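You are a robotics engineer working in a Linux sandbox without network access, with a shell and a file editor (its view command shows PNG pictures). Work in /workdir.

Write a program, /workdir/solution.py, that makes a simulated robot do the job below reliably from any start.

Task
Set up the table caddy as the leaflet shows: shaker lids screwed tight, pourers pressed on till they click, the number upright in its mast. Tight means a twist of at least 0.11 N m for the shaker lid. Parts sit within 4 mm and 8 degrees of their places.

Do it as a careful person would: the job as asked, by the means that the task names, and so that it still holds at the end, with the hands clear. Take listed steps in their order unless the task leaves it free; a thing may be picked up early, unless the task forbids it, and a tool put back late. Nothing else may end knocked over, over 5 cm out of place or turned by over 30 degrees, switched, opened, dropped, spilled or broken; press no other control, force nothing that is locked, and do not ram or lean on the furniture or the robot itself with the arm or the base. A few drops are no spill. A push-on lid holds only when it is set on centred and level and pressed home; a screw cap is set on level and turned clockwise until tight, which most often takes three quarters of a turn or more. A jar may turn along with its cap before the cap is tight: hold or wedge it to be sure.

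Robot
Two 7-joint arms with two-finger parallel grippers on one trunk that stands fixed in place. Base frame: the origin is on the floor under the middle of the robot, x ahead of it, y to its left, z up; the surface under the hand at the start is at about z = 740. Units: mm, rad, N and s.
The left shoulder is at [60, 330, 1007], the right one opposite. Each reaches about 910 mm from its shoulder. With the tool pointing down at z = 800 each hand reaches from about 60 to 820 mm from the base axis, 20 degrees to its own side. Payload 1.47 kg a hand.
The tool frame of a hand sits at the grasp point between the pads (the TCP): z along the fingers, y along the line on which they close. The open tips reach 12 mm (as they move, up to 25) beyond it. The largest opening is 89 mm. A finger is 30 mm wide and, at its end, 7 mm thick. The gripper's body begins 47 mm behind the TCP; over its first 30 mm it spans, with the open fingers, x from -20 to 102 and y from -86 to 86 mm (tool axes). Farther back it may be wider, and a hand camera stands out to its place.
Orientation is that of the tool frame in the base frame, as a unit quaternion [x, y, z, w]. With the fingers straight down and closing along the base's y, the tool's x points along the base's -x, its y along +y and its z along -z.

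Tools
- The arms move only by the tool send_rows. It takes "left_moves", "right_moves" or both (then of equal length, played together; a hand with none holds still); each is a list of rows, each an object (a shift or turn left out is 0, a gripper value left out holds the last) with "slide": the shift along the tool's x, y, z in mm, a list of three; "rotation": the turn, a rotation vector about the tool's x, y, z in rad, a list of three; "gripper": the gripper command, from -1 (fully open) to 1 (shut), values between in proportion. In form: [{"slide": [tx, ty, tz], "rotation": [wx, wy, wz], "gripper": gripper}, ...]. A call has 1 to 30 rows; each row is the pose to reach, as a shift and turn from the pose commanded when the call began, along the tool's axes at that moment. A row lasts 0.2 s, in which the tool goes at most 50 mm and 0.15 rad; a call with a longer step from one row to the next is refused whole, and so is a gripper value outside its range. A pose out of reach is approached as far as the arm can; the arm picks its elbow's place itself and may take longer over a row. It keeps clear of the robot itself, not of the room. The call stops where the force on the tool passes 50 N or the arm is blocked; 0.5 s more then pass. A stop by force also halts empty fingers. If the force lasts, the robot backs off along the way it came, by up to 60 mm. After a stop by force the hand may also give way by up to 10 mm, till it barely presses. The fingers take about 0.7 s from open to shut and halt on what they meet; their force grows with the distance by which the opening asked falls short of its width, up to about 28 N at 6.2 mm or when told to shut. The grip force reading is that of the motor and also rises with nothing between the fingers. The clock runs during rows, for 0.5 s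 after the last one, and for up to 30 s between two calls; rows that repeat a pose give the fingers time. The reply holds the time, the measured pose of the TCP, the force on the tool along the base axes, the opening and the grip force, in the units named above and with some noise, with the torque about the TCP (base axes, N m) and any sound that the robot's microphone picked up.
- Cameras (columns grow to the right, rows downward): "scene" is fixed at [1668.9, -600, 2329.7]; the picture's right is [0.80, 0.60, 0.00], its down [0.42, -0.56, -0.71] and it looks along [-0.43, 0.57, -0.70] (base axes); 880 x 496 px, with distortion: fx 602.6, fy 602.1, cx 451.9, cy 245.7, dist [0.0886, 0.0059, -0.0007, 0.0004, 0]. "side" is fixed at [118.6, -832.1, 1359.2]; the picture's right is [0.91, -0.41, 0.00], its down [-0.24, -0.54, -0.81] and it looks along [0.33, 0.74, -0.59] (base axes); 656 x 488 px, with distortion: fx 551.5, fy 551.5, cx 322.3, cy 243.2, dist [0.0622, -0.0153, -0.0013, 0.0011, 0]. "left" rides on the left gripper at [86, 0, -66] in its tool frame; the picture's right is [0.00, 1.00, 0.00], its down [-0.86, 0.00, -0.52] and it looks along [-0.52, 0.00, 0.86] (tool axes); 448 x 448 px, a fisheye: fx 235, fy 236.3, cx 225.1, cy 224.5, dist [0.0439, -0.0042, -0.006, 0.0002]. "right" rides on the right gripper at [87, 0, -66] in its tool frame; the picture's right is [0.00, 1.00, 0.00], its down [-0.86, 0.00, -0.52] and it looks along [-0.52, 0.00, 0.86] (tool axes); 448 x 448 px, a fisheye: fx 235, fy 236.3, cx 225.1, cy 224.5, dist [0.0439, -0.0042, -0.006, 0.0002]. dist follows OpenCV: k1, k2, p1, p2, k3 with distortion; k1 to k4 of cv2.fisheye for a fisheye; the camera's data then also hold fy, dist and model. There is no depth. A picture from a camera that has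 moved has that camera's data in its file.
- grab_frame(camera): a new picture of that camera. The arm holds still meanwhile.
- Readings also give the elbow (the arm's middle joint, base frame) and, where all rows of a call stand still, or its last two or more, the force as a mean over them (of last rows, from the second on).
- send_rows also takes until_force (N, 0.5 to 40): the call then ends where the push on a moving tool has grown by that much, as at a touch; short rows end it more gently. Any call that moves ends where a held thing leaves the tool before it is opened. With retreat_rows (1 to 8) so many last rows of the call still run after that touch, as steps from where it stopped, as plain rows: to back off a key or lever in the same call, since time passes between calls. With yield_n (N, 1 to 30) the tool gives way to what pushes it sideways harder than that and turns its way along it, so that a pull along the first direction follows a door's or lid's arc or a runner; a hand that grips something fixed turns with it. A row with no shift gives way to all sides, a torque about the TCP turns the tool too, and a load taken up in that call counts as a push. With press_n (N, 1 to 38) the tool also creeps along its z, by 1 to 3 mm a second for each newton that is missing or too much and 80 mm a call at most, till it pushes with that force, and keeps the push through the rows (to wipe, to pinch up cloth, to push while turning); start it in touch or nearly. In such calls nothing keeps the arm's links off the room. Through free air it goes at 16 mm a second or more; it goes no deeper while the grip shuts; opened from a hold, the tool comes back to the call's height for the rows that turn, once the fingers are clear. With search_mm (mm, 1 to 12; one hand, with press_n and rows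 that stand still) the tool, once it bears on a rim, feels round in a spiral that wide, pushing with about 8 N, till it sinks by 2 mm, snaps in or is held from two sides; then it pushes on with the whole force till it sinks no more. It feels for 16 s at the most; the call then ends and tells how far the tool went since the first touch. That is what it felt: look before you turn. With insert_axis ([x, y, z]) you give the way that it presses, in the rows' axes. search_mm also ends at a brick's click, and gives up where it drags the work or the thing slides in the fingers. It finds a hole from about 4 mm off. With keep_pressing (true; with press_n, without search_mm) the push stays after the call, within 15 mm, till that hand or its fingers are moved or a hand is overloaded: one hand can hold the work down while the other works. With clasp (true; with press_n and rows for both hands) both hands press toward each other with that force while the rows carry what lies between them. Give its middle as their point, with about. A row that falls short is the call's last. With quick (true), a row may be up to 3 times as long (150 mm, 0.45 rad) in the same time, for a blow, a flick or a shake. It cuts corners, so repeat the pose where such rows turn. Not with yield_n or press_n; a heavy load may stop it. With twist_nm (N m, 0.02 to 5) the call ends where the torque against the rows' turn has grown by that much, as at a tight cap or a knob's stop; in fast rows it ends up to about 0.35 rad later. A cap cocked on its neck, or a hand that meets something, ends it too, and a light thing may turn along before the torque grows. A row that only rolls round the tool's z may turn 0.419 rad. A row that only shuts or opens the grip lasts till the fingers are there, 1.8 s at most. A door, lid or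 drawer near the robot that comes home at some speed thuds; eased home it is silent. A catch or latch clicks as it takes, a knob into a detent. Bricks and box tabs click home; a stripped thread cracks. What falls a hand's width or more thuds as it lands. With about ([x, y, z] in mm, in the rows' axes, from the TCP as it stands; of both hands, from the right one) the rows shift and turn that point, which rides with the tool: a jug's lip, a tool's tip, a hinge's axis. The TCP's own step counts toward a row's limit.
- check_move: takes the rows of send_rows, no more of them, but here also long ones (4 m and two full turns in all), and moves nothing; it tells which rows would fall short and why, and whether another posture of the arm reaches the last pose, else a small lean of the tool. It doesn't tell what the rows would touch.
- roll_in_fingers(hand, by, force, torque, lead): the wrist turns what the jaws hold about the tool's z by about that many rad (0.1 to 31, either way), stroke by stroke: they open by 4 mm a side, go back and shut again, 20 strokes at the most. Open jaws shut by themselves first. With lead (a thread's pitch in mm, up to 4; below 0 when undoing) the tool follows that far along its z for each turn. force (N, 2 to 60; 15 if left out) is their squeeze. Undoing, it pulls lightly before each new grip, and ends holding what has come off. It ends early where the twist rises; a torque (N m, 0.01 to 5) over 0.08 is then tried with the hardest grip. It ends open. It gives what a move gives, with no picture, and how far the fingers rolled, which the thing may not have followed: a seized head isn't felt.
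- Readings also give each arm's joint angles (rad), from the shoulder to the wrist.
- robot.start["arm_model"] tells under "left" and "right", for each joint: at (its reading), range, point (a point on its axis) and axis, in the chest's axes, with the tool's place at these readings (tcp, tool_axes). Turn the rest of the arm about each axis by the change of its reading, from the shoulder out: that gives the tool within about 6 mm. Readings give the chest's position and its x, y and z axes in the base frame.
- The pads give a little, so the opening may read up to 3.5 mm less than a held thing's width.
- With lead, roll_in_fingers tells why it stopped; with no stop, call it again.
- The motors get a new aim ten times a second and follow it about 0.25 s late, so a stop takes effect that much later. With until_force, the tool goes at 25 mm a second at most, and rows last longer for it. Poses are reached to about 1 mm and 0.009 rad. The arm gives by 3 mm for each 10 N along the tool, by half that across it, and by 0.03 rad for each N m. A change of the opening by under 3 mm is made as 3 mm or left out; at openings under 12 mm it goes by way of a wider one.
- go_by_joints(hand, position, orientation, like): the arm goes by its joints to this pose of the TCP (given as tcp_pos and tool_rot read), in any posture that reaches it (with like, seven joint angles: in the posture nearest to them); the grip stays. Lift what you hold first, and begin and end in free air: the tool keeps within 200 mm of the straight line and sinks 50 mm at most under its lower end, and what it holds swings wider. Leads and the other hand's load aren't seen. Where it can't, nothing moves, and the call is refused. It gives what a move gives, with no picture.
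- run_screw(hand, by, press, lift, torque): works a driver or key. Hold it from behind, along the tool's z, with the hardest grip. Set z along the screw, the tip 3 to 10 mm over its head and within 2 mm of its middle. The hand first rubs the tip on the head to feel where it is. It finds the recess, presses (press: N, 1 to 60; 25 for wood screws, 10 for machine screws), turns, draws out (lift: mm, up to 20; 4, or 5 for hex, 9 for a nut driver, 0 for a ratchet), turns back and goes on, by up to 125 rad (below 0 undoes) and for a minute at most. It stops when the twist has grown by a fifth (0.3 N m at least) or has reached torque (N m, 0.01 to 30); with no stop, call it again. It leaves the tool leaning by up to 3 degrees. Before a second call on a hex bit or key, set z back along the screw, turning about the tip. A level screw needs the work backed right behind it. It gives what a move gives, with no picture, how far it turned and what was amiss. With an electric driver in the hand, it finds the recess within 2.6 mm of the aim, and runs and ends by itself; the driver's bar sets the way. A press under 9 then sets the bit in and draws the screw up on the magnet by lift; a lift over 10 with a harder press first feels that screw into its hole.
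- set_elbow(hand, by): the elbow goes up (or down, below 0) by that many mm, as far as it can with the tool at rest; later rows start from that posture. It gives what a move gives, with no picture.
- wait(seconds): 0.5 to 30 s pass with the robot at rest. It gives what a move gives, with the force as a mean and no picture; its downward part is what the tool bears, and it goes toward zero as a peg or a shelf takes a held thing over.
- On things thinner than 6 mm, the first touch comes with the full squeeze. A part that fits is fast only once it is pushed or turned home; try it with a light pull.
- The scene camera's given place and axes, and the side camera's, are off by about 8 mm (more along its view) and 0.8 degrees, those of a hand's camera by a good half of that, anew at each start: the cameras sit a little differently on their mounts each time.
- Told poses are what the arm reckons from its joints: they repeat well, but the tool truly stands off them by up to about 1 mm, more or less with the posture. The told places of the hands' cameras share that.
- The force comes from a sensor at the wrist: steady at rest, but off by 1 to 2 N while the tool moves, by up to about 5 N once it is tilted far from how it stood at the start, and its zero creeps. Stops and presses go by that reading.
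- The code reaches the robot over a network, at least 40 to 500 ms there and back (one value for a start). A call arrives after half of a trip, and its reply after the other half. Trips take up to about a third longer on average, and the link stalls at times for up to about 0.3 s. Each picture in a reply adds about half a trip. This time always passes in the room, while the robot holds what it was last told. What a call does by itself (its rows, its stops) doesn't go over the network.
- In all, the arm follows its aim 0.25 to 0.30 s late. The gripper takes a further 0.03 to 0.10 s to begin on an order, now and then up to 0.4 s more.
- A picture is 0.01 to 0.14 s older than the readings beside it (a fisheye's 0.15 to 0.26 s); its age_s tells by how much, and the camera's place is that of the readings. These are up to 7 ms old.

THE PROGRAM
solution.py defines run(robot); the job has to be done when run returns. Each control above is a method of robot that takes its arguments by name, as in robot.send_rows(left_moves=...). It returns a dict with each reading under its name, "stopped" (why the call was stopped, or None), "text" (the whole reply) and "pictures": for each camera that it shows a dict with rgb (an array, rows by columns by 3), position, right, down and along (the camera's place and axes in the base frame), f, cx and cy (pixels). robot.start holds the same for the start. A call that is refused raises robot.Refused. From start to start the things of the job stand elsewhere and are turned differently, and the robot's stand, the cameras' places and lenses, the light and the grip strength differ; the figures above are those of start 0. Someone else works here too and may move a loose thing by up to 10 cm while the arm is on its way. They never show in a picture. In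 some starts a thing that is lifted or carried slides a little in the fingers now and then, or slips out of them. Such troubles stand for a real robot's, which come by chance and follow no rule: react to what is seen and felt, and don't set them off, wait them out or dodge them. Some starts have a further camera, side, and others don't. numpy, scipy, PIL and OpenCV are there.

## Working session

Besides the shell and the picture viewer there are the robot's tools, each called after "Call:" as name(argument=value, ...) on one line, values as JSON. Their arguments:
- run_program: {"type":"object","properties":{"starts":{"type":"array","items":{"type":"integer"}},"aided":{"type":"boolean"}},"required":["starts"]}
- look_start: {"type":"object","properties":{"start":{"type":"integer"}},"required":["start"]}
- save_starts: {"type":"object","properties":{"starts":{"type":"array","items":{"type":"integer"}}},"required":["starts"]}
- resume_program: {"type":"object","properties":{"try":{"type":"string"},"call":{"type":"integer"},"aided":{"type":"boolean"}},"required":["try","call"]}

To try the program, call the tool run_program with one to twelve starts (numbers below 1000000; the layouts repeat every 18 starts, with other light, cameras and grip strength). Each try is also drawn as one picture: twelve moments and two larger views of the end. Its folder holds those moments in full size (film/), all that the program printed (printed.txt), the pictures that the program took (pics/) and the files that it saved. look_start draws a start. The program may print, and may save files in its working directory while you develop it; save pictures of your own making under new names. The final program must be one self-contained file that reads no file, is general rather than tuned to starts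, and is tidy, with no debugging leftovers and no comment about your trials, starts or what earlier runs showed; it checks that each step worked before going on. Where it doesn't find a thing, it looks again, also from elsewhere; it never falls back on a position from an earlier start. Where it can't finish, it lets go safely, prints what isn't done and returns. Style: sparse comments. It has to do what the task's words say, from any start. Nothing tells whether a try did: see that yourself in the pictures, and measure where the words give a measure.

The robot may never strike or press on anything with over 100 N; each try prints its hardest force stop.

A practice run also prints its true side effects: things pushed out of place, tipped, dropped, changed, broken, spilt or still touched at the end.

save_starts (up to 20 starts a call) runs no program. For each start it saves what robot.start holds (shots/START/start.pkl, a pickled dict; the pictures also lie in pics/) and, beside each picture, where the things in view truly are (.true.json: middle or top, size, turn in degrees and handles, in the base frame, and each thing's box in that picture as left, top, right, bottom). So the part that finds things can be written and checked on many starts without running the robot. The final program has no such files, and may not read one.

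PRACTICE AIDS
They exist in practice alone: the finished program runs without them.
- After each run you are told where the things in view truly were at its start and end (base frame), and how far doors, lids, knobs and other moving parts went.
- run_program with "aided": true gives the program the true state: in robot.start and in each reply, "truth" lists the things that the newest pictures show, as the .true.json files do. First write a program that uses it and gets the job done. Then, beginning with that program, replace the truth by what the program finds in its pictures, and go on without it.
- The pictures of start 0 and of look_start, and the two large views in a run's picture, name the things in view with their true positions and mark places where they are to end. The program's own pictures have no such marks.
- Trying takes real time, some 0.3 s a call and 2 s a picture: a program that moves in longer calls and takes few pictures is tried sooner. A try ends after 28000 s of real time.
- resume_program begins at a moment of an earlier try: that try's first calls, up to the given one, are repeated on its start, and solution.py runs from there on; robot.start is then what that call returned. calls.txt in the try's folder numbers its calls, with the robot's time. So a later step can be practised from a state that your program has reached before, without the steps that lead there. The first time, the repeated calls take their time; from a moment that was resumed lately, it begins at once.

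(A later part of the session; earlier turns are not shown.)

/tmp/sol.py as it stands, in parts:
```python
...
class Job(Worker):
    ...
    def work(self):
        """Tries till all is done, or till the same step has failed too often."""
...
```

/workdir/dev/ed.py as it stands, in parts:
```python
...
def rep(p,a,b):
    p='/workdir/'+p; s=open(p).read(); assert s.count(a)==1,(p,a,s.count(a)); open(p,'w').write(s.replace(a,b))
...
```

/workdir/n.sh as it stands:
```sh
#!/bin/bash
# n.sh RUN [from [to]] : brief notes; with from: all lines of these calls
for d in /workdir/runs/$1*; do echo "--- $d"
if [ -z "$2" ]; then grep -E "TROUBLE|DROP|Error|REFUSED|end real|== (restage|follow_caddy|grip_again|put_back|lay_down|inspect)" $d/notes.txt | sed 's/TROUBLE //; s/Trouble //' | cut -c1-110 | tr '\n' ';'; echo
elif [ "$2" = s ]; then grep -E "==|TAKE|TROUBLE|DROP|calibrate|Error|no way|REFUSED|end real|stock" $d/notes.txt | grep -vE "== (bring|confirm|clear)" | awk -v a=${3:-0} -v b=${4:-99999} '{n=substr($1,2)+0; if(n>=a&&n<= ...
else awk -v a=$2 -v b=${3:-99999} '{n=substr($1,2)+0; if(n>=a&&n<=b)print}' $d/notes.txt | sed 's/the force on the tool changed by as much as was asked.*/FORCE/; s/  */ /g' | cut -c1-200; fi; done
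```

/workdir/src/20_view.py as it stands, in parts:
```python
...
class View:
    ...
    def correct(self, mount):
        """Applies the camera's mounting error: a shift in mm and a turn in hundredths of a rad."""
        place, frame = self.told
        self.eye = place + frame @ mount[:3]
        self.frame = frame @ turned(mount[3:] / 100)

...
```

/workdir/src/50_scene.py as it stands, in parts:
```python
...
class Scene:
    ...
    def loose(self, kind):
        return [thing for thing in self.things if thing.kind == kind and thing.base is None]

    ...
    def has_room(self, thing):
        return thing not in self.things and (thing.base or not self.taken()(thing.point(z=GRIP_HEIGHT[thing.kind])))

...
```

```bash
cd /workdir; cat src/40_hand.py; grep -n "def calibrate" -A40 src/35_find.py src/25_fit.py | head -80; cat dev/ed.py dev/lint.py
```

```text
# ---------------------------------------------------------------- an arm with its gripper

UPPER_ARM, FOREARM = 297.7, 351.2


def gripper_balls(opening):
    """Centres and radii of balls that cover the gripper, in tool axes."""
    finger = ([(x, 3.7, z, 4) for x in (-11, 0, 11) for z in (-4, -11)]
              + [(x, 6.5, z, 7) for x in (-8, 8) for z in (-19, -30)]
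              + [(x, 12, -42, 12) for x in (-4, 4)] + [(0, 26, -62, 17)])
    body = ([(0, y, -64, 21) for y in (-30, 0, 30)] + [(0, y, -100, 38) for y in (-22, 22)]
            + [(0, 0, z, 46) for z in (-135, -172, -210, -247)] + [(-42, 0, -118, 26)]
            + [(84, y, -66, 21) for y in (-10, 10)] + [(72, 0, -95, 22), (52, 0, -125, 26)])
    return np.array([(x, side * (opening / 2 + y), fingertip(opening) + z, radius)
                     for x, y, z, radius in finger for side in (-1, 1)] + body)


def load_balls(kind, hold):
    """Points that cover a held thing, as balls in tool axes."""
    points = np.vstack([ring(radius, z, step=12) if radius else oblong(2 * length, 2 * width, z, step=12)
                        for length, width, radius, low, high in SOLIDS[kind] for z in (low, (low + high) / 2)])[:, 0]
    return np.c_[hold[0] + points @ hold[1].T, np.zeros(len(points))]


def unit(vectors):
    return vectors / (np.linalg.norm(vectors, axis=-1, keepdims=True) + 1e-9)


def dot(a, b):
    return (a * b).sum(-1)


def between(start, end, step=40.0, turn=0.13):
    """Evenly spaced poses after start, up to end."""
    start, end = np.asarray(start, float), np.asarray(end, float)
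    count = int(max(np.linalg.norm(end[:3] - start[:3]) / step, np.linalg.norm(end[3:] - start[3:]) / turn)) + 1
    return list(np.linspace(start, end, count + 1)[1:])


class Hand:
    def __init__(self, robot, name):
        self.robot, self.name, self.reply = robot, name, robot.start
        self.side = 1 if name == 'left' else -1
        self.shoulder = np.array(robot.start['chest position']) + [60, 330 * self.side, 0]
        self.mount, self.tint = np.zeros(6), None
        self.held, self.hold, self.first_hold, self.picked = None, None, None, None
        self.aim, self.clicks, self.misses = (self.tcp, self.tool), 0, []

    def reading(self, key):
        return np.array(self.reply[f'{self.name}_{key}'], float)

    @property
    def tcp(self):
        return self.reading('tcp_pos')

    @property
    def tool(self):
        return Rotation.from_quat(self.reading('tool_rot')).as_matrix()

    @property
    def opening(self):
        return float(np.clip(self.reading('grip_width'), 0, OPEN))

    @property
    def force(self):
        return self.reading('mean force' if f'{self.name}_mean force' in self.reply else 'ft_force')

    @property
    def wrench(self):
        return np.r_[self.force, self.reading('wrist_torque')]

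    @property
    def pose(self):
        return np.r_[self.tcp, angles_of(self.tool)[:2]]

    @property
    def roll(self):
        return self.side * self.reading('joint angles')[6]

    def rows(self, poses):
        origin, tool = self.aim
        rows, last = [], np.zeros(3)
        for pose in poses:
            turn = Rotation.from_matrix(tool.T @ tool_of(pose)).as_rotvec()
            last = min(turn, turn - 2 * PI * unit(turn), key=lambda vector: np.linalg.norm(vector - last))
            rows.append({'slide': ((pose[:3] - origin) @ tool).tolist(), 'rotation': last.tolist()})
        return rows

    def call(self, rows, **options):
        origin, tool = self.aim
        if 'slide' in rows[-1]:
            origin, tool = origin + tool @ rows[-1]['slide'], tool @ turned(rows[-1]['rotation'])
        reply = self.robot.send_rows(**{f'{self.name}_moves': rows}, **options)
        return self.take_in(reply, None if 'press_n' in options else (origin, tool))

    def swing(self, pose):
        """Goes by the joints to a pose nearby, so that the elbow stays up and the shoulder does not wind."""
        _, bend, roll, forearm = self.posture(pose)
        wrist, tool = forearm[0] - self.shoulder, tool_of(pose)
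        elbow = wrist + FOREARM * unit(forearm[1] - forearm[0])
        pan, tilt = np.arctan2(wrist[1], wrist[0]), np.arctan2(elbow[:2] @ unit(wrist[:2]), elbow[2])
        fold = np.arccos(0.999 * unit(elbow) @ unit(wrist - elbow))
        like = np.array([-self.side * pan, tilt - 0.18, 0, fold + 0.45, 0, bend, self.side * roll])
        try:
            reply = self.robot.go_by_joints(hand=self.name, position=pose[:3].tolist(), like=like.tolist(),
                                            orientation=Rotation.from_matrix(tool).as_quat().tolist())
        except self.robot.Refused:
            return self.line_to(pose)
        return self.take_in(reply, (pose[:3], tool))

    def take_in(self, reply, aim):
        """Notes the outcome of a move; returns why it was stopped, if it was."""
        self.reply, stopped = reply, reply['stopped'] or ''
        short = stopped or any('out of reach' in key for key in reply)
        self.aim = aim if aim and not short else (self.tcp, self.tool)
        self.clicks += 'snap' in str(self.reply.get('heard'))
        if self.held:
            thing = self.held
            thing.position, thing.frame = self.tcp + self.tool @ self.hold[0], self.tool @ self.hold[1]
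            if 'left the tool' in stopped:
                self.reply = self.robot.wait(seconds=1)
            if self.opening < 1:
                self.held = None
                raise Trouble(f'the {thing.name} slipped out of the hand')
        return stopped

    def follow(self, poses, **options):
        for first in range(0, len(poses), 20):
            part = list(poses[first:first + 20])
            stopped = self.call(self.rows(part + part[-1:] * 2), **options)
            if stopped:
                return stopped
            if np.linalg.norm(self.aim[0] - part[-1][:3]) > 8 or np.abs(self.aim[1] - tool_of(part[-1])).max() > 0.08:
                return 'out of reach'
        return None

    def near(self, pose):
        """The present pose, with its yaw counted from the side of this one."""
        here = self.pose
        here[3] = pose[3] + wrap(here[3] - pose[3])
        return here

    def line_to(self, pose, step=30.0, **options):
        start = np.r_[self.near(pose), angles_of(self.tool)[2]]
        return self.follow(between(start, np.r_[pose, 0], step), **options)

    def expect_free(self, stopped, goal):
        if stopped:
            self.misses.append(goal)
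            raise Trouble(f'the {self.name} hand was stopped: {stopped}')

    def move(self, pose, step=30.0, **options):
        self.expect_free(self.line_to(pose, step, **options), pose)

    def grip(self, opening):
        self.call([{'gripper': 1 - 2 * opening / OPEN}])
        if abs(self.opening - opening) > 2:
            self.call([{}] * 2)

    def check_grip(self):
        if self.opening < self.held.width - 4.2:
            raise Trouble(f'the {self.held.name} has slid in the fingers')

    def search(self):
        """Feels round for the hole on whose rim the held thing stands."""
        self.call([{}] * 3, press_n=6, search_mm=4, insert_axis=(-UP @ self.tool).tolist())
        self.line_to(raised(self.pose, -3), 0.7, until_force=1)

    def look(self):
        if np.linalg.norm(self.aim[0] - self.tcp) > 1.2:
            self.aim = self.tcp, self.tool
        picture = self.robot.grab_frame(camera=self.name)['pictures'][self.name]
        view = View(picture, self.tcp, self.tool, self.opening, self.mount)
        view.balance(np.median(unit(view.counter_colours()), 0) if self.tint is None else self.tint)
        return view

    def calibrate(self, views):
        tint = np.median(unit(np.vstack([view.counter_colours() for view in views])), 0)
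        for view in views:
            view.balance(tint)
        self.mount, self.tint = calibrate(views), tint

    def posture(self, poses):
        """With the elbow up: the room to spare toward full reach and toward both shoulders, the bend of the wrist,
        the roll of the last joint and balls along the forearm."""
        tool = tool_of(poses)
        along = tool[..., 2]
        flange = poses[..., :3] - 247 * along - self.shoulder
        outward = unit(flange - dot(flange, along)[..., None] * along)
        wrist = flange - 76 * outward
        stretch = np.linalg.norm(wrist, axis=-1)
        corner = np.arccos(np.clip((stretch ** 2 + FOREARM ** 2 - UPPER_ARM ** 2) / (2 * FOREARM * stretch), -1, 1))
        bend = np.arctan2(-dot(wrist, along), dot(wrist, outward)) + 77.25 * DEG - corner
        roll = np.arctan2(dot(outward, tool[..., 1]), dot(outward, tool[..., 0]))
        back = unit(-wrist)
        forearm = np.cos(corner)[..., None] * back + np.sin(corner)[..., None] * unit(UP - back[..., 2:] * back)
        apart = np.hypot(flange[..., 0], flange[..., 1] + 660 * self.side)
        spare = np.min([UPPER_ARM + FOREARM - stretch, stretch - 163, apart - 195], 0)
        return spare, bend, roll, self.shoulder + wrist[..., None, :] + forearm[..., None, :] * [[0], [70], [140]]

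    def strain(self, poses):
        """How awkward poses are for the arm, or near to one that failed; infinite where they are out of its reach."""
        spare, bend, roll, _ = self.posture(poses)
        cost = (3 * np.exp(-np.maximum(spare, 0) / 25) + 6 * np.maximum(0.65 - bend, 0) + 3 * np.maximum(bend - 2.1, 0)
                + 1.5 * np.maximum(np.abs(roll) - 1.6, 0) ** 2)
        for miss in self.misses:
            off = poses[..., :5] - miss
            off = np.concatenate([off[..., :3] / 60, wrap(off[..., 3:]) / (0.7, 0.35)], -1)
            cost = cost + 4 * np.exp(-dot(off, off))
        return np.where((spare > 6) & (bend > 0.25) & (bend < 2.7) & (np.abs(roll) < 2.8), cost, np.inf)

    def gaps(self, poses, things, opening, load=None):
        """For each pose, how far the hand and its load stay from each thing and, last, from the counter."""
        balls = gripper_balls(opening) if load is None else np.vstack([gripper_balls(opening), load])
        centres = poses[..., None, :3] + np.einsum('...ij,nj->...ni', tool_of(poses), balls[:, :3])
        centres = np.concatenate([centres, self.posture(poses)[3]], -2).astype(np.float32)
        radii = np.r_[balls[:, 3], 55, 55, 55]
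        return np.stack([(thing.distance(centres) - radii).min(-1) for thing in things]
                        + [(centres[..., 2] - radii).min(-1) - TABLE], -1)

    def routes(self, start, goal, things, opening, load, margin, roll=None):
        """Ways from start to goal that rise over all things in between, the best first."""
        found, least = [], min(self.posture(start)[0] - 5, 0)
        roll = self.posture(start)[2] if roll is None else roll
        for turn, level in product((0, -2 * PI, 2 * PI), (False, True)):
            end = np.r_[goal[:3], start[3] + wrap(goal[3] - start[3]) + turn, goal[4]]
            stops = [start, end]
            if level:
                stops[1:1] = [np.r_[0.8 * a[:3] + 0.2 * b[:3], a[3], 0] for a, b in ((start, end), (end, start))]
            straight = np.array([start] + [pose for a, b in zip(stops, stops[1:]) for pose in between(a, b, 28)])
            share = np.linspace(0, 1, len(straight))
            for pull in (0, 70, 150, 240):
                path = straight - np.outer(np.sin(PI * share) * pull, [1, 0, 0, 0, 0])
                rolls = np.unwrap(self.posture(path)[2])
                rolls += roll + wrap(rolls[0] - roll) - rolls[0]
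                wound = np.abs(rolls).max() > max(2.9, abs(rolls[0]) + 0.05)
                if wound or path[:, 0].min() < min(start[0], goal[0], 280) - 1:
                    continue
                lifts = np.arange(0, 300, 12.0)
                tight = self.gaps(stacked(path, lifts), things, opening, load).min(-1) < margin
                floor = path[:, 2] + np.where(tight, lifts + 12, 0).max(1)
                floor = (floor - 14 * np.maximum(np.abs(share - share[:, None]) * (len(share) - 1) - 2, 0)).max(1)
                path[:, 2] = np.minimum(np.maximum.accumulate(floor), np.maximum.accumulate(floor[::-1])[::-1])
                spare, bend, _, _ = self.posture(path)
                if not tight[:, -1].any() and spare.min() > least and bend.min() > min(0.15, bend[0] - 0.02):
                    strain = 60 * np.exp(-spare.min() / 20) + 60 * max(0.4 - bend.min(), 0)
                    found.append((path[:, 2].mean() + 0.25 * pull + 20 * level + strain, path))
                    if path[:, 2].max() < max(start[2], goal[2]) + 60 and strain < 14:
                        break
        return [path for _, path in sorted(found, key=lambda entry: entry[0])]

    def route(self, goal, things, load):
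        for margin in 32 if self.held else 40, 22, 14:
            paths = self.routes(self.pose, goal, things, self.opening, load, margin, self.roll)
            if paths:
                return paths[0]
        return None

    def back_out(self, things, load):
        """Goes to a pose nearby from which the arm can rise freely."""
        start = self.pose
        ends = np.array([shifted(start, far * heading(way) + up * UP) + [0, 0, 0, 0, lean]
                         for far, way, up, lean in product((50, 120), YAWS[::3], (0, 50), (0, -start[4]))])
        lines = np.linspace(start, ends, 7, axis=1)
        room = self.gaps(lines, things, self.opening, load).min(-1)
        costs = self.strain(lines[:, -1]) + self.strain(raised(lines[:, -1], 120)) - np.minimum(room[:, -1], 30) / 10
        costs[room[:, 1:].min(1) < min(room[0, 0], 10) - 1] = np.inf
        if np.isfinite(costs).any():
            self.line_to(ends[costs.argmin()], 10, until_force=12)

    def travel(self, goal, things):
        """Goes to a pose: straight up, across above everything on the way, and straight down."""
        load = load_balls(self.held.kind, self.hold) if self.held else None
        path = self.route(goal, things, load)
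        if path is None:
            self.back_out(things, load)
            path = self.route(goal, things, load)
        if path is None:
            self.misses.append(goal)
            raise Trouble(f'the {self.name} hand has no way there')
        if path[0, 2] > self.tcp[2] + 4:
            stopped = self.line_to(path[0])
            self.expect_free(self.swing(path[0]) if stopped == 'out of reach' else stopped, goal)
        for leg in np.array_split(path[1:], (len(path) + 3) // 5):
            self.expect_free(self.swing(leg[-1]), goal)
        if path[-1, 2] > goal[2] + 1:
            self.move(goal, 30 if path[-1, 2] > goal[2] + 150 else 5, until_force=12)
src/35_find.py:222:def calibrate(views):
src/35_find.py-223-    """One camera's mounting error from its pictures of the empty caddy."""
src/35_find.py-224-    pose, caddy = standing(TABLE), find_caddy(views[:1])
src/35_find.py-225-
src/35_find.py-226-    def fits(some, mount, reach):
src/35_find.py-227-        for view in some:
src/35_find.py-228-            view.correct(mount)
src/35_find.py-229-        return [fit([view], caddy_shape, pose, caddy, (reach, reach, reach / 6 * DEG)) for view in some]
src/35_find.py-230-
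src/35_find.py-231-    depths = np.outer(np.arange(-30, 31, 6), np.eye(6)[2])
src/35_find.py-232-    mount = max(depths, key=lambda mount: sum(map(score_of, fits(views[:2], mount, 18))))
src/35_find.py-233-    for count, reach, within in (2, 18, 3), (2, 3, 2), (3, 18, 3), (6, 12, 3), (6, 3, 2), (6, 0, 1.5):
src/35_find.py-234-        places = [found.values for found in fits(views[:count], mount, reach)] if reach else [caddy] * count
src/35_find.py-235-        marks = []
src/35_find.py-236-        for view, (position, frame) in zip(views, map(pose, places)):
src/35_find.py-237-            local = caddy_shape((view.eye - position) @ frame)
src/35_find.py-238-            trace = Trace(view, placed(local, position, frame), 6)
src/35_find.py-239-            offsets, weights = trace.nearest(within)
src/35_find.py-240-            pixels = trace.at + offsets[:, None] * trace.normal
src/35_find.py-241-            marks.append((local[:, 0], pixels, trace.normal * np.sqrt(weights)[:, None]))
src/35_find.py-242-
src/35_find.py-243-        def misfits(values):
src/35_find.py-244-            position, frame = pose(values[:3])
src/35_find.py-245-            for view, (points, pixels, normals) in zip(views, marks):
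src/35_find.py-246-                view.correct(values[3:])
src/35_find.py-247-                yield ((view.project(position + points @ frame.T) - pixels) * normals).sum(1)
src/35_find.py-248-
src/35_find.py-249-        solved = least_squares(lambda v: np.hstack([*misfits(v), v[3:] / [8, 8, 16, 1.4, 1.4, 1.4]]),
src/35_find.py-250-                               np.r_[caddy, mount], loss='soft_l1', f_scale=0.2, x_scale=[1, 1, 0.01] + [1] * 6).x
src/35_find.py-251-        caddy, mount = solved[:3], solved[3:]
src/35_find.py-252-    if np.median([found.score for found in fits(views, mount, 0.6)]) < 0.58:
src/35_find.py-253-        raise Trouble('the pictures of the caddy do not agree')
src/35_find.py-254-    return mount
def sub(p,a,b,new):
    p='/workdir/'+p; s=open(p).read(); i=s.index(a); j=s.index(b,i) if b else len(s); open(p,'w').write(s[:i]+new+s[j:])
def rep(p,a,b):
    p='/workdir/'+p; s=open(p).read(); assert s.count(a)==1,(p,a,s.count(a)); open(p,'w').write(s.replace(a,b))
B,V,FI,MO,FD,H,S,P,M,J,T='src/10_base.py src/20_view.py src/25_fit.py src/30_models.py src/35_find.py src/40_hand.py src/50_scene.py src/60_plan.py src/70_moves.py src/80_job.py dev/trace.py'.split()
import ast,re,collections
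s=open('/workdir/solution.py').read(); t=ast.parse(s)
words=collections.Counter(re.findall(r'\w+',s))
for n in ast.walk(t):
    if isinstance(n,(ast.FunctionDef,ast.ClassDef)) and words[n.name]<2: print('unused def',n.name)
    if isinstance(n,ast.FunctionDef):
        st={x.id for x in ast.walk(n) if isinstance(x,ast.Name) and isinstance(x.ctx,ast.Store)}|{a.arg for a in n.args.args}
        ld={x.id for x in ast.walk(n) if isinstance(x,ast.Name) and isinstance(x.ctx,ast.Load)}
        if st-ld-{'_','self'}: print('unused in',n.name,st-ld-{'_','self'})
for n in t.body:
    if isinstance(n,ast.Assign):
        for x in ast.walk(n.targets[0]):
            if isinstance(x,ast.Name) and words[x.id]<2: print('unused const',x.id)
```

```bash
cd /workdir; diff -r src_v9 src | head -230; cat dev/lids.py
```

```text
diff -r src_v9/20_view.py src/20_view.py
58a59,61
>     def glare(self, colour):
>         return (colour * self.white).mean(-1) > 242
> 
diff -r src_v9/25_fit.py src/25_fit.py
24a25
>         self.washed_out = self.seen & view.glare(colour[:, np.abs(self.offsets) <= 1]).all(1)
82c83,84
<     return Fit(values, np.sqrt(weights).sum() / max(seen.sum(), 15), seen.mean() * len(views), *pose(values))
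---
>     telling = seen.sum() - 0.75 * sum(t.washed_out.sum() for t in traces)
>     return Fit(values, np.sqrt(weights).sum() / max(telling, 15), seen.mean() * len(views), *pose(values))
diff -r src_v9/35_find.py src/35_find.py
83,84c83,84
<         depths += list(((shade[1:4] + shade[4:]).min(0) / 2 - shade[0])[free.all(0)])
<     return np.median(depths) if len(depths) > 5 else 0.0
---
>         depths += list(((shade[1:4] + shade[4:]).min(0) / 2 - shade[0])[free.all(0) & ~view.glare(colour[0])])
>     return np.median(depths) if len(depths) > 3 else 0.07
diff -r src_v9/50_scene.py src/50_scene.py
14a15,26
> def ranked(options):
>     return [thing for _, thing in sorted(options, key=lambda option: -option[0])]
> 
> 
> def spread_out(points):
>     chosen = []
>     for point in points:
>         if all(np.linalg.norm(point - other) > 60 for other in chosen):
>             chosen.append(point)
>     return chosen
> 
> 
155a168,170
>     def has_room(self, thing):
>         return thing not in self.things and (thing.base or not self.taken()(thing.point(z=GRIP_HEIGHT[thing.kind])))
> 
158,161c173,175
<         for score, thing in sorted(options, key=lambda option: -option[0]):
<             if score > least and thing.name in self.lacking() and thing not in self.things:
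<                 if thing.base or not self.taken()(thing.point(z=GRIP_HEIGHT[thing.kind])):
<                     self.things.append(thing)
---
>         for thing in ranked(option for option in options if option[0] > least):
>             if thing.name in self.lacking() and self.has_room(thing):
>                 self.things.append(thing)
164c178,179
<         """Finds all things anew: first the plain ones, then the doubtful and, on a later look, the fallen."""
---
>         """Finds all things anew: first the plain ones, then the doubtful and, on a later look, the fallen.
>         Returns the places that need a closer look."""
189a205,207
>         guesses = ranked(option for kind in PARTS if set(PARTS[kind]) & set(self.lacking()) for option in options[kind])
>         doubtful = [lid for lid in self.loose('lid') if lid.pitch] + [thing for thing in guesses if self.has_room(thing)]
>         return spread_out([thing.point(z=GRIP_HEIGHT[thing.kind] / 2) for thing in doubtful])[:3]
195,199c213,214
<         chosen = []
<         for index in np.argsort(np.linalg.norm(spots - near, axis=1) / 8 - np.minimum(room, 100)):
<             if room[index] > 42 and all(np.linalg.norm(spots[index] - spot) > 60 for spot in chosen):
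<                 chosen.append(spots[index])
<         return chosen[:12]
---
>         order = np.argsort(np.linalg.norm(spots - near, axis=1) / 8 - np.minimum(room, 100))
>         return spread_out(spots[order][room[order] > 42])[:12]
diff -r src_v9/70_moves.py src/70_moves.py
47c47,49
<         self.scene.take_stock(views, caddy)
---
>         doubtful = self.scene.take_stock(views, caddy)
>         if doubtful:
>             self.scene.take_stock(views + list(self.close_ups(doubtful)), caddy)
50a53,63
>     def close_ups(self, places):
>         """Pictures of these places from nearby, from two sides with each hand that gets there easily."""
>         for hand, place in product(self.hands[::-1], places):
>             poses = np.array([(*place[:2], TABLE + 170, yaw, 15 * DEG) for yaw in YAWS])
>             costs = pick_costs(hand, poses, OPEN, 0, self.scene.things)
>             for index in np.argsort(costs)[:9:8]:
>                 if costs[index] < 3:
>                     self.use(hand)
>                     self.go(hand, poses[index])
>                     yield hand.look()
> 
229,230c242,244
<         # A lying cap that meets the counter with its open end first rocks over onto its top.
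<         pose = replace(goal, pitch=goal.pitch + 2.5 * (goal.pitch == 90)).pose(hand.hold, yaw)
---
>         # A pourer that meets the counter with its open end first rocks over onto its spout.
>         dip = 2.5 * (goal.pitch == 90 and hand.held.kind == 'pourer')
>         pose = replace(goal, pitch=goal.pitch + dip).pose(hand.hold, yaw)
from h import *
import json
from multiprocessing import Pool
D=pickle.load(open('/workdir/dev/surveys.pkl','rb'))
def views_of(r,gain=1):
    L,mount=D[r]; vs=[]
    for e in L[1:13]:
        if gain!=1:
            g=gain/np.mean([x['white'][1] for x in L[1:13] if x['cam']==e['cam']]); im=e['pic']['rgb'].astype(np.float32); im=im*(1+.6*(im.min(2,keepdims=True)>240))
            e=dict(e,pic=dict(e['pic'],rgb=np.clip(cv2.GaussianBlur(im**2.2,(0,0),.7)**(1/2.2)*g,0,255).astype(np.uint8)))
        vs.append(mkview(e,mount))
    for h in ('left','right'):
        g=[v for v in vs if v.hand==h]; tint=np.median(unit(np.vstack([v.counter_colours() for v in g])),0)
        for v in g: v.balance(tint)
    return vs
def stock(vs):
    sc=Scene(); got={}
    acc=Scene.accept
    def spy(s,o,l):
        for x,t in o: got.setdefault(t.kind,{})[id(t)]=(x,t)
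        acc(s,o,l)
    Scene.accept=spy
    sc.take_stock(vs,fit(vs,caddy_shape,standing(TABLE),find_caddy(vs),(6,6,3*DEG))); Scene.accept=acc
    return sc,got
def job(a):
    r,gain=a; cv2.setNumThreads(1)
    sc,got=stock(views_of(r,gain)); return r,gain,sc.lacking(),[(t.name,t.position,t.pitch) for t in sc.things],{k:[(x,t.name,t.position,t in sc.things) for x,t in v.values()] for k,v in got.items()}
if __name__=='__main__':
    name,gain,step=sys.argv[1],float(sys.argv[2]),int(sys.argv[3]); rs=sorted(D)[::step]+(['049_start201'] if gain==1 else [])
    with Pool(int(__import__('os').cpu_count())) as p: R=p.map(job,[(r,gain) for r in dict.fromkeys(rs)],1)
    pickle.dump(R,open(f'/tmp/{name}.pkl','wb'))
    for r,g,lack,things,got in R:
        s=''
        for k,v in got.items():
            ok=[x for x in v if x[3]]; bad=[x[0] for x in v if not x[3] and x[1] and all(np.linalg.norm((x[2]-p)[:2])>35 for n,p,_ in things if n not in('caddy','holder'))]
            s+=' %s %.2f/%.2f'%(k[:3],min([x[0] for x in ok],default=0),max(bad,default=0))
        print(r[4:],s,lack or '')
```

```bash
cd /workdir/dev; python3 - <<'E'
from ed import *
rep(S,"""        doubtful = [lid for lid in self.loose('lid') if lid.pitch] + [thing for thing in guesses if self.has_room(thing)]
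""","""        doubtful = [lid for lid in self.loose('lid') if lid.pitch] + list(filter(self.has_room, guesses))
""")
E
cat > /tmp/x.py <<'E'
def _run(robot):
    global ATTEMPTS, calibrate
    ATTEMPTS=3
    mounts=[np.array([-1.8,0.4,-9.7,-0.6,-0.1,0.1]),np.array([1.8,4.0,-0.4,0,-0.2,-0.5])]
    def calibrate(views):
        m=mounts.pop(0)
        for v in views: v.correct(m)
        return m
    steps=Job.steps; Job.steps=lambda s:[x for x in steps(s) if 'lid tight on the herbs' in x[0]]
    sink=Job.sink
    Job.sink=lambda s,h,p,f,by=3.,step=2.5: sink(s,h,p,f,by,step)+(5 if by==0 else 0)
    Job(robot).work()
E
cd ..; python3 dev/build.py dev/trace.py /tmp/x.py; grep -n "def correct" -A8 src/20_view.py; grep calibrate runs/049_start201/notes.txt
```

```text
39:    def correct(self, mount):
40-        """Applies the camera's mounting error: a shift in mm and a turn in hundredths of a rad."""
41-        place, frame = self.told
42-        self.eye = place + frame @ mount[:3]
43-        self.frame = frame @ turned(mount[3:] / 100)
44-
45-    def project(self, points):
46-        q = (points - self.eye) @ self.frame
47-        off = np.hypot(q[..., 0], q[..., 1]) + 1e-9
[36 47s] calibrate [-1.8  0.4 -9.7 -0.6 -0.1  0.1]
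[67 88s] calibrate [ 1.8  4.  -0.4  0.  -0.2 -0.5]
```

Call:
resume_program(try="049_start201", call=526, aided=true)

```text
start 201: the program ran to its end; ended at 1533 s after 413 calls; force stops 0; side effects: none; picture: runs/051_start201/film.png
truly, at the start (base frame, mm): table caddy middle [498.0, -48.0, 756.0], turned 88.0 degrees; cheese shaker middle [489.0, 168.0, 777.0], turned 15.0 degrees; chili shaker middle [412.0, 196.0, 777.0], turned -75.0 degrees; herb shaker middle [283.0, 123.0, 777.0], turned 125.0 degrees; oil cruet middle [359.0, 62.0, 793.0], turned 22.0 degrees; vinegar cruet middle [310.0, 210.0, 793.0], turned 14.0 degrees; number mast middle [505.0, -220.0, 815.0], turned -90.0 degrees; table number card middle [505.0, -305.0, 776.0], turned -90.0 degrees; shaker lid middle [330.0, -439.0, 749.0], turned -76.0 degrees; shaker lid middle [376.0, -269.0, 749.0], turned 50.0 degrees; shaker lid middle [328.0, -33.0, 749.0], turned 146.0 degrees; pourer middle [269.0, -279.0, 755.0], turned -43.0 degrees; pourer middle [627.0, -269.0, 755.0], turned 25.0 degrees; number holder middle [505.0, -265.0, 751.0], turned -90.0 degrees; caddy leaflet middle [688.0, 18.0, 873.0], turned -91.0 degrees
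truly, at the end (base frame, mm): table caddy middle [497.0, -47.0, 756.0], turned 89.0 degrees; cheese shaker middle [530.0, -117.0, 785.0], turned 77.0 degrees; chili shaker middle [531.0, -48.0, 785.0], turned -127.0 degrees; herb shaker middle [533.0, 20.0, 785.0], turned 105.0 degrees; oil cruet middle [359.0, 62.0, 793.0], turned 22.0 degrees; vinegar cruet middle [310.0, 210.0, 793.0], turned 14.0 degrees; number mast middle [505.0, -220.0, 815.0], turned -90.0 degrees; table number card middle [505.0, -305.0, 776.0], turned -90.0 degrees; shaker lid middle [531.0, -48.0, 819.0], turned -158.0 degrees; shaker lid middle [530.0, -117.0, 819.0], turned -81.0 degrees; shaker lid middle [313.0, -70.0, 749.0], turned 133.0 degrees; pourer middle [269.0, -279.0, 755.0], turned -43.0 degrees; pourer middle [627.0, -269.0, 755.0], turned 25.0 degrees; portion collar middle [340.0, 480.0, 746.0], turned -90.0 degrees; portion collar middle [340.0, 545.0, 746.0], turned -90.0 degrees; pump knob middle [440.0, 435.0, 751.0], turned -90.0 degrees
Trouble: not found: cheese, lid
Trouble: not found: cheese, lid
Trouble: the lid is not where it was
Not done: lid tight on the herbs; final check
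```

```bash
cd /workdir; ./n.sh 051 s | cut -c1-330
```

```text
--- /workdir/runs/051_start201
[69 954s] stock ['cheese', 'lid', 'lid', 'lid'] caddy(497,-48) shelf(1028,10) cabinet(-2,-910) leaflet(593,18) holder(504,-265) vinegar(310,209) oil(359,61) mast*(504,-220) card*(504,-305) pourer/90(608,-278) pourer/90(253,-265) herbs*(534,19) chili*(532,-49)
[69 954s] == close_ups [ 530.5 -116.5  773.5] [301.7  -2.9 765.5] [453.4 408.  765.5]
[122 1036s] stock ['cheese', 'lid'] caddy(497,-48) shelf(1028,10) cabinet(-2,-910) leaflet(593,18) holder(505,-266) herbs*(534,19) chili*(532,-49) vinegar(310,209) mast*(505,-221) card*(505,-306) lid*(532,-49) pourer/90(608,-279) pourer/90(255,-264) oil(360,61
[122 1036s] TROUBLE Trouble not found: cheese, lid
[184 1139s] stock ['cheese', 'lid'] caddy(497,-48) shelf(1028,10) cabinet(-2,-910) leaflet(593,18) holder(504,-265) herbs*(534,19) chili*(532,-49) lid*(532,-49) vinegar(310,209) oil(359,62) mast*(504,-220) card*(504,-305) pourer/90(608,-278) pourer/90(253,-265
[184 1139s] == close_ups [265.1   5.7 754.8] [ 530.6 -116.5  773.5] [444.8 431.7 754.8]
[241 1232s] stock ['cheese', 'lid'] caddy(497,-48) shelf(1028,10) cabinet(-2,-910) leaflet(593,18) holder(505,-266) herbs*(534,19) chili*(532,-49) lid*(532,-49) vinegar(310,209) oil(359,62) mast*(505,-221) card*(505,-306) pourer/90(254,-265) pourer/90(609,-278
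[241 1232s] TROUBLE Trouble not found: cheese, lid
[304 1335s] stock ['lid'] caddy(497,-48) shelf(1028,10) cabinet(-2,-910) leaflet(593,18) holder(505,-265) herbs*(533,19) chili*(532,-49) lid*(532,-49) vinegar(310,210) oil(359,61) mast*(505,-220) card*(505,-305) pourer/90(609,-278) pourer/90(254,-265) cheese*(
[304 1335s] == close_ups [264.8   4.7 754.8] [443.5 430.2 754.8] [259.3 206.4 754.8]
[363 1430s] stock [] caddy(497,-48) shelf(1028,10) cabinet(-2,-910) leaflet(593,18) holder(505,-265) herbs*(533,19) chili*(532,-49) lid*(532,-49) cheese*(530,-116) oil(359,62) mast*(505,-220) card*(505,-305) lid*(530,-116) pourer/90(255,-265) pourer/90(609,-27
[363 1430s] == screw_lid herbs
[363 1430s] == restage lid 
[363 1430s] == restage lid 
[370 1468s] TAKE lid right cost 2.2 yaw -20 lean 55 set 140
[383 1487s] == put_down right  
[396 1509s] == restage lid 
[396 1509s] TAKE lid right cost 1.7 yaw 140 lean 48 set 140
[403 1520s] TROUBLE Lost the lid is not where it was
[413 1533s] end real 663
```

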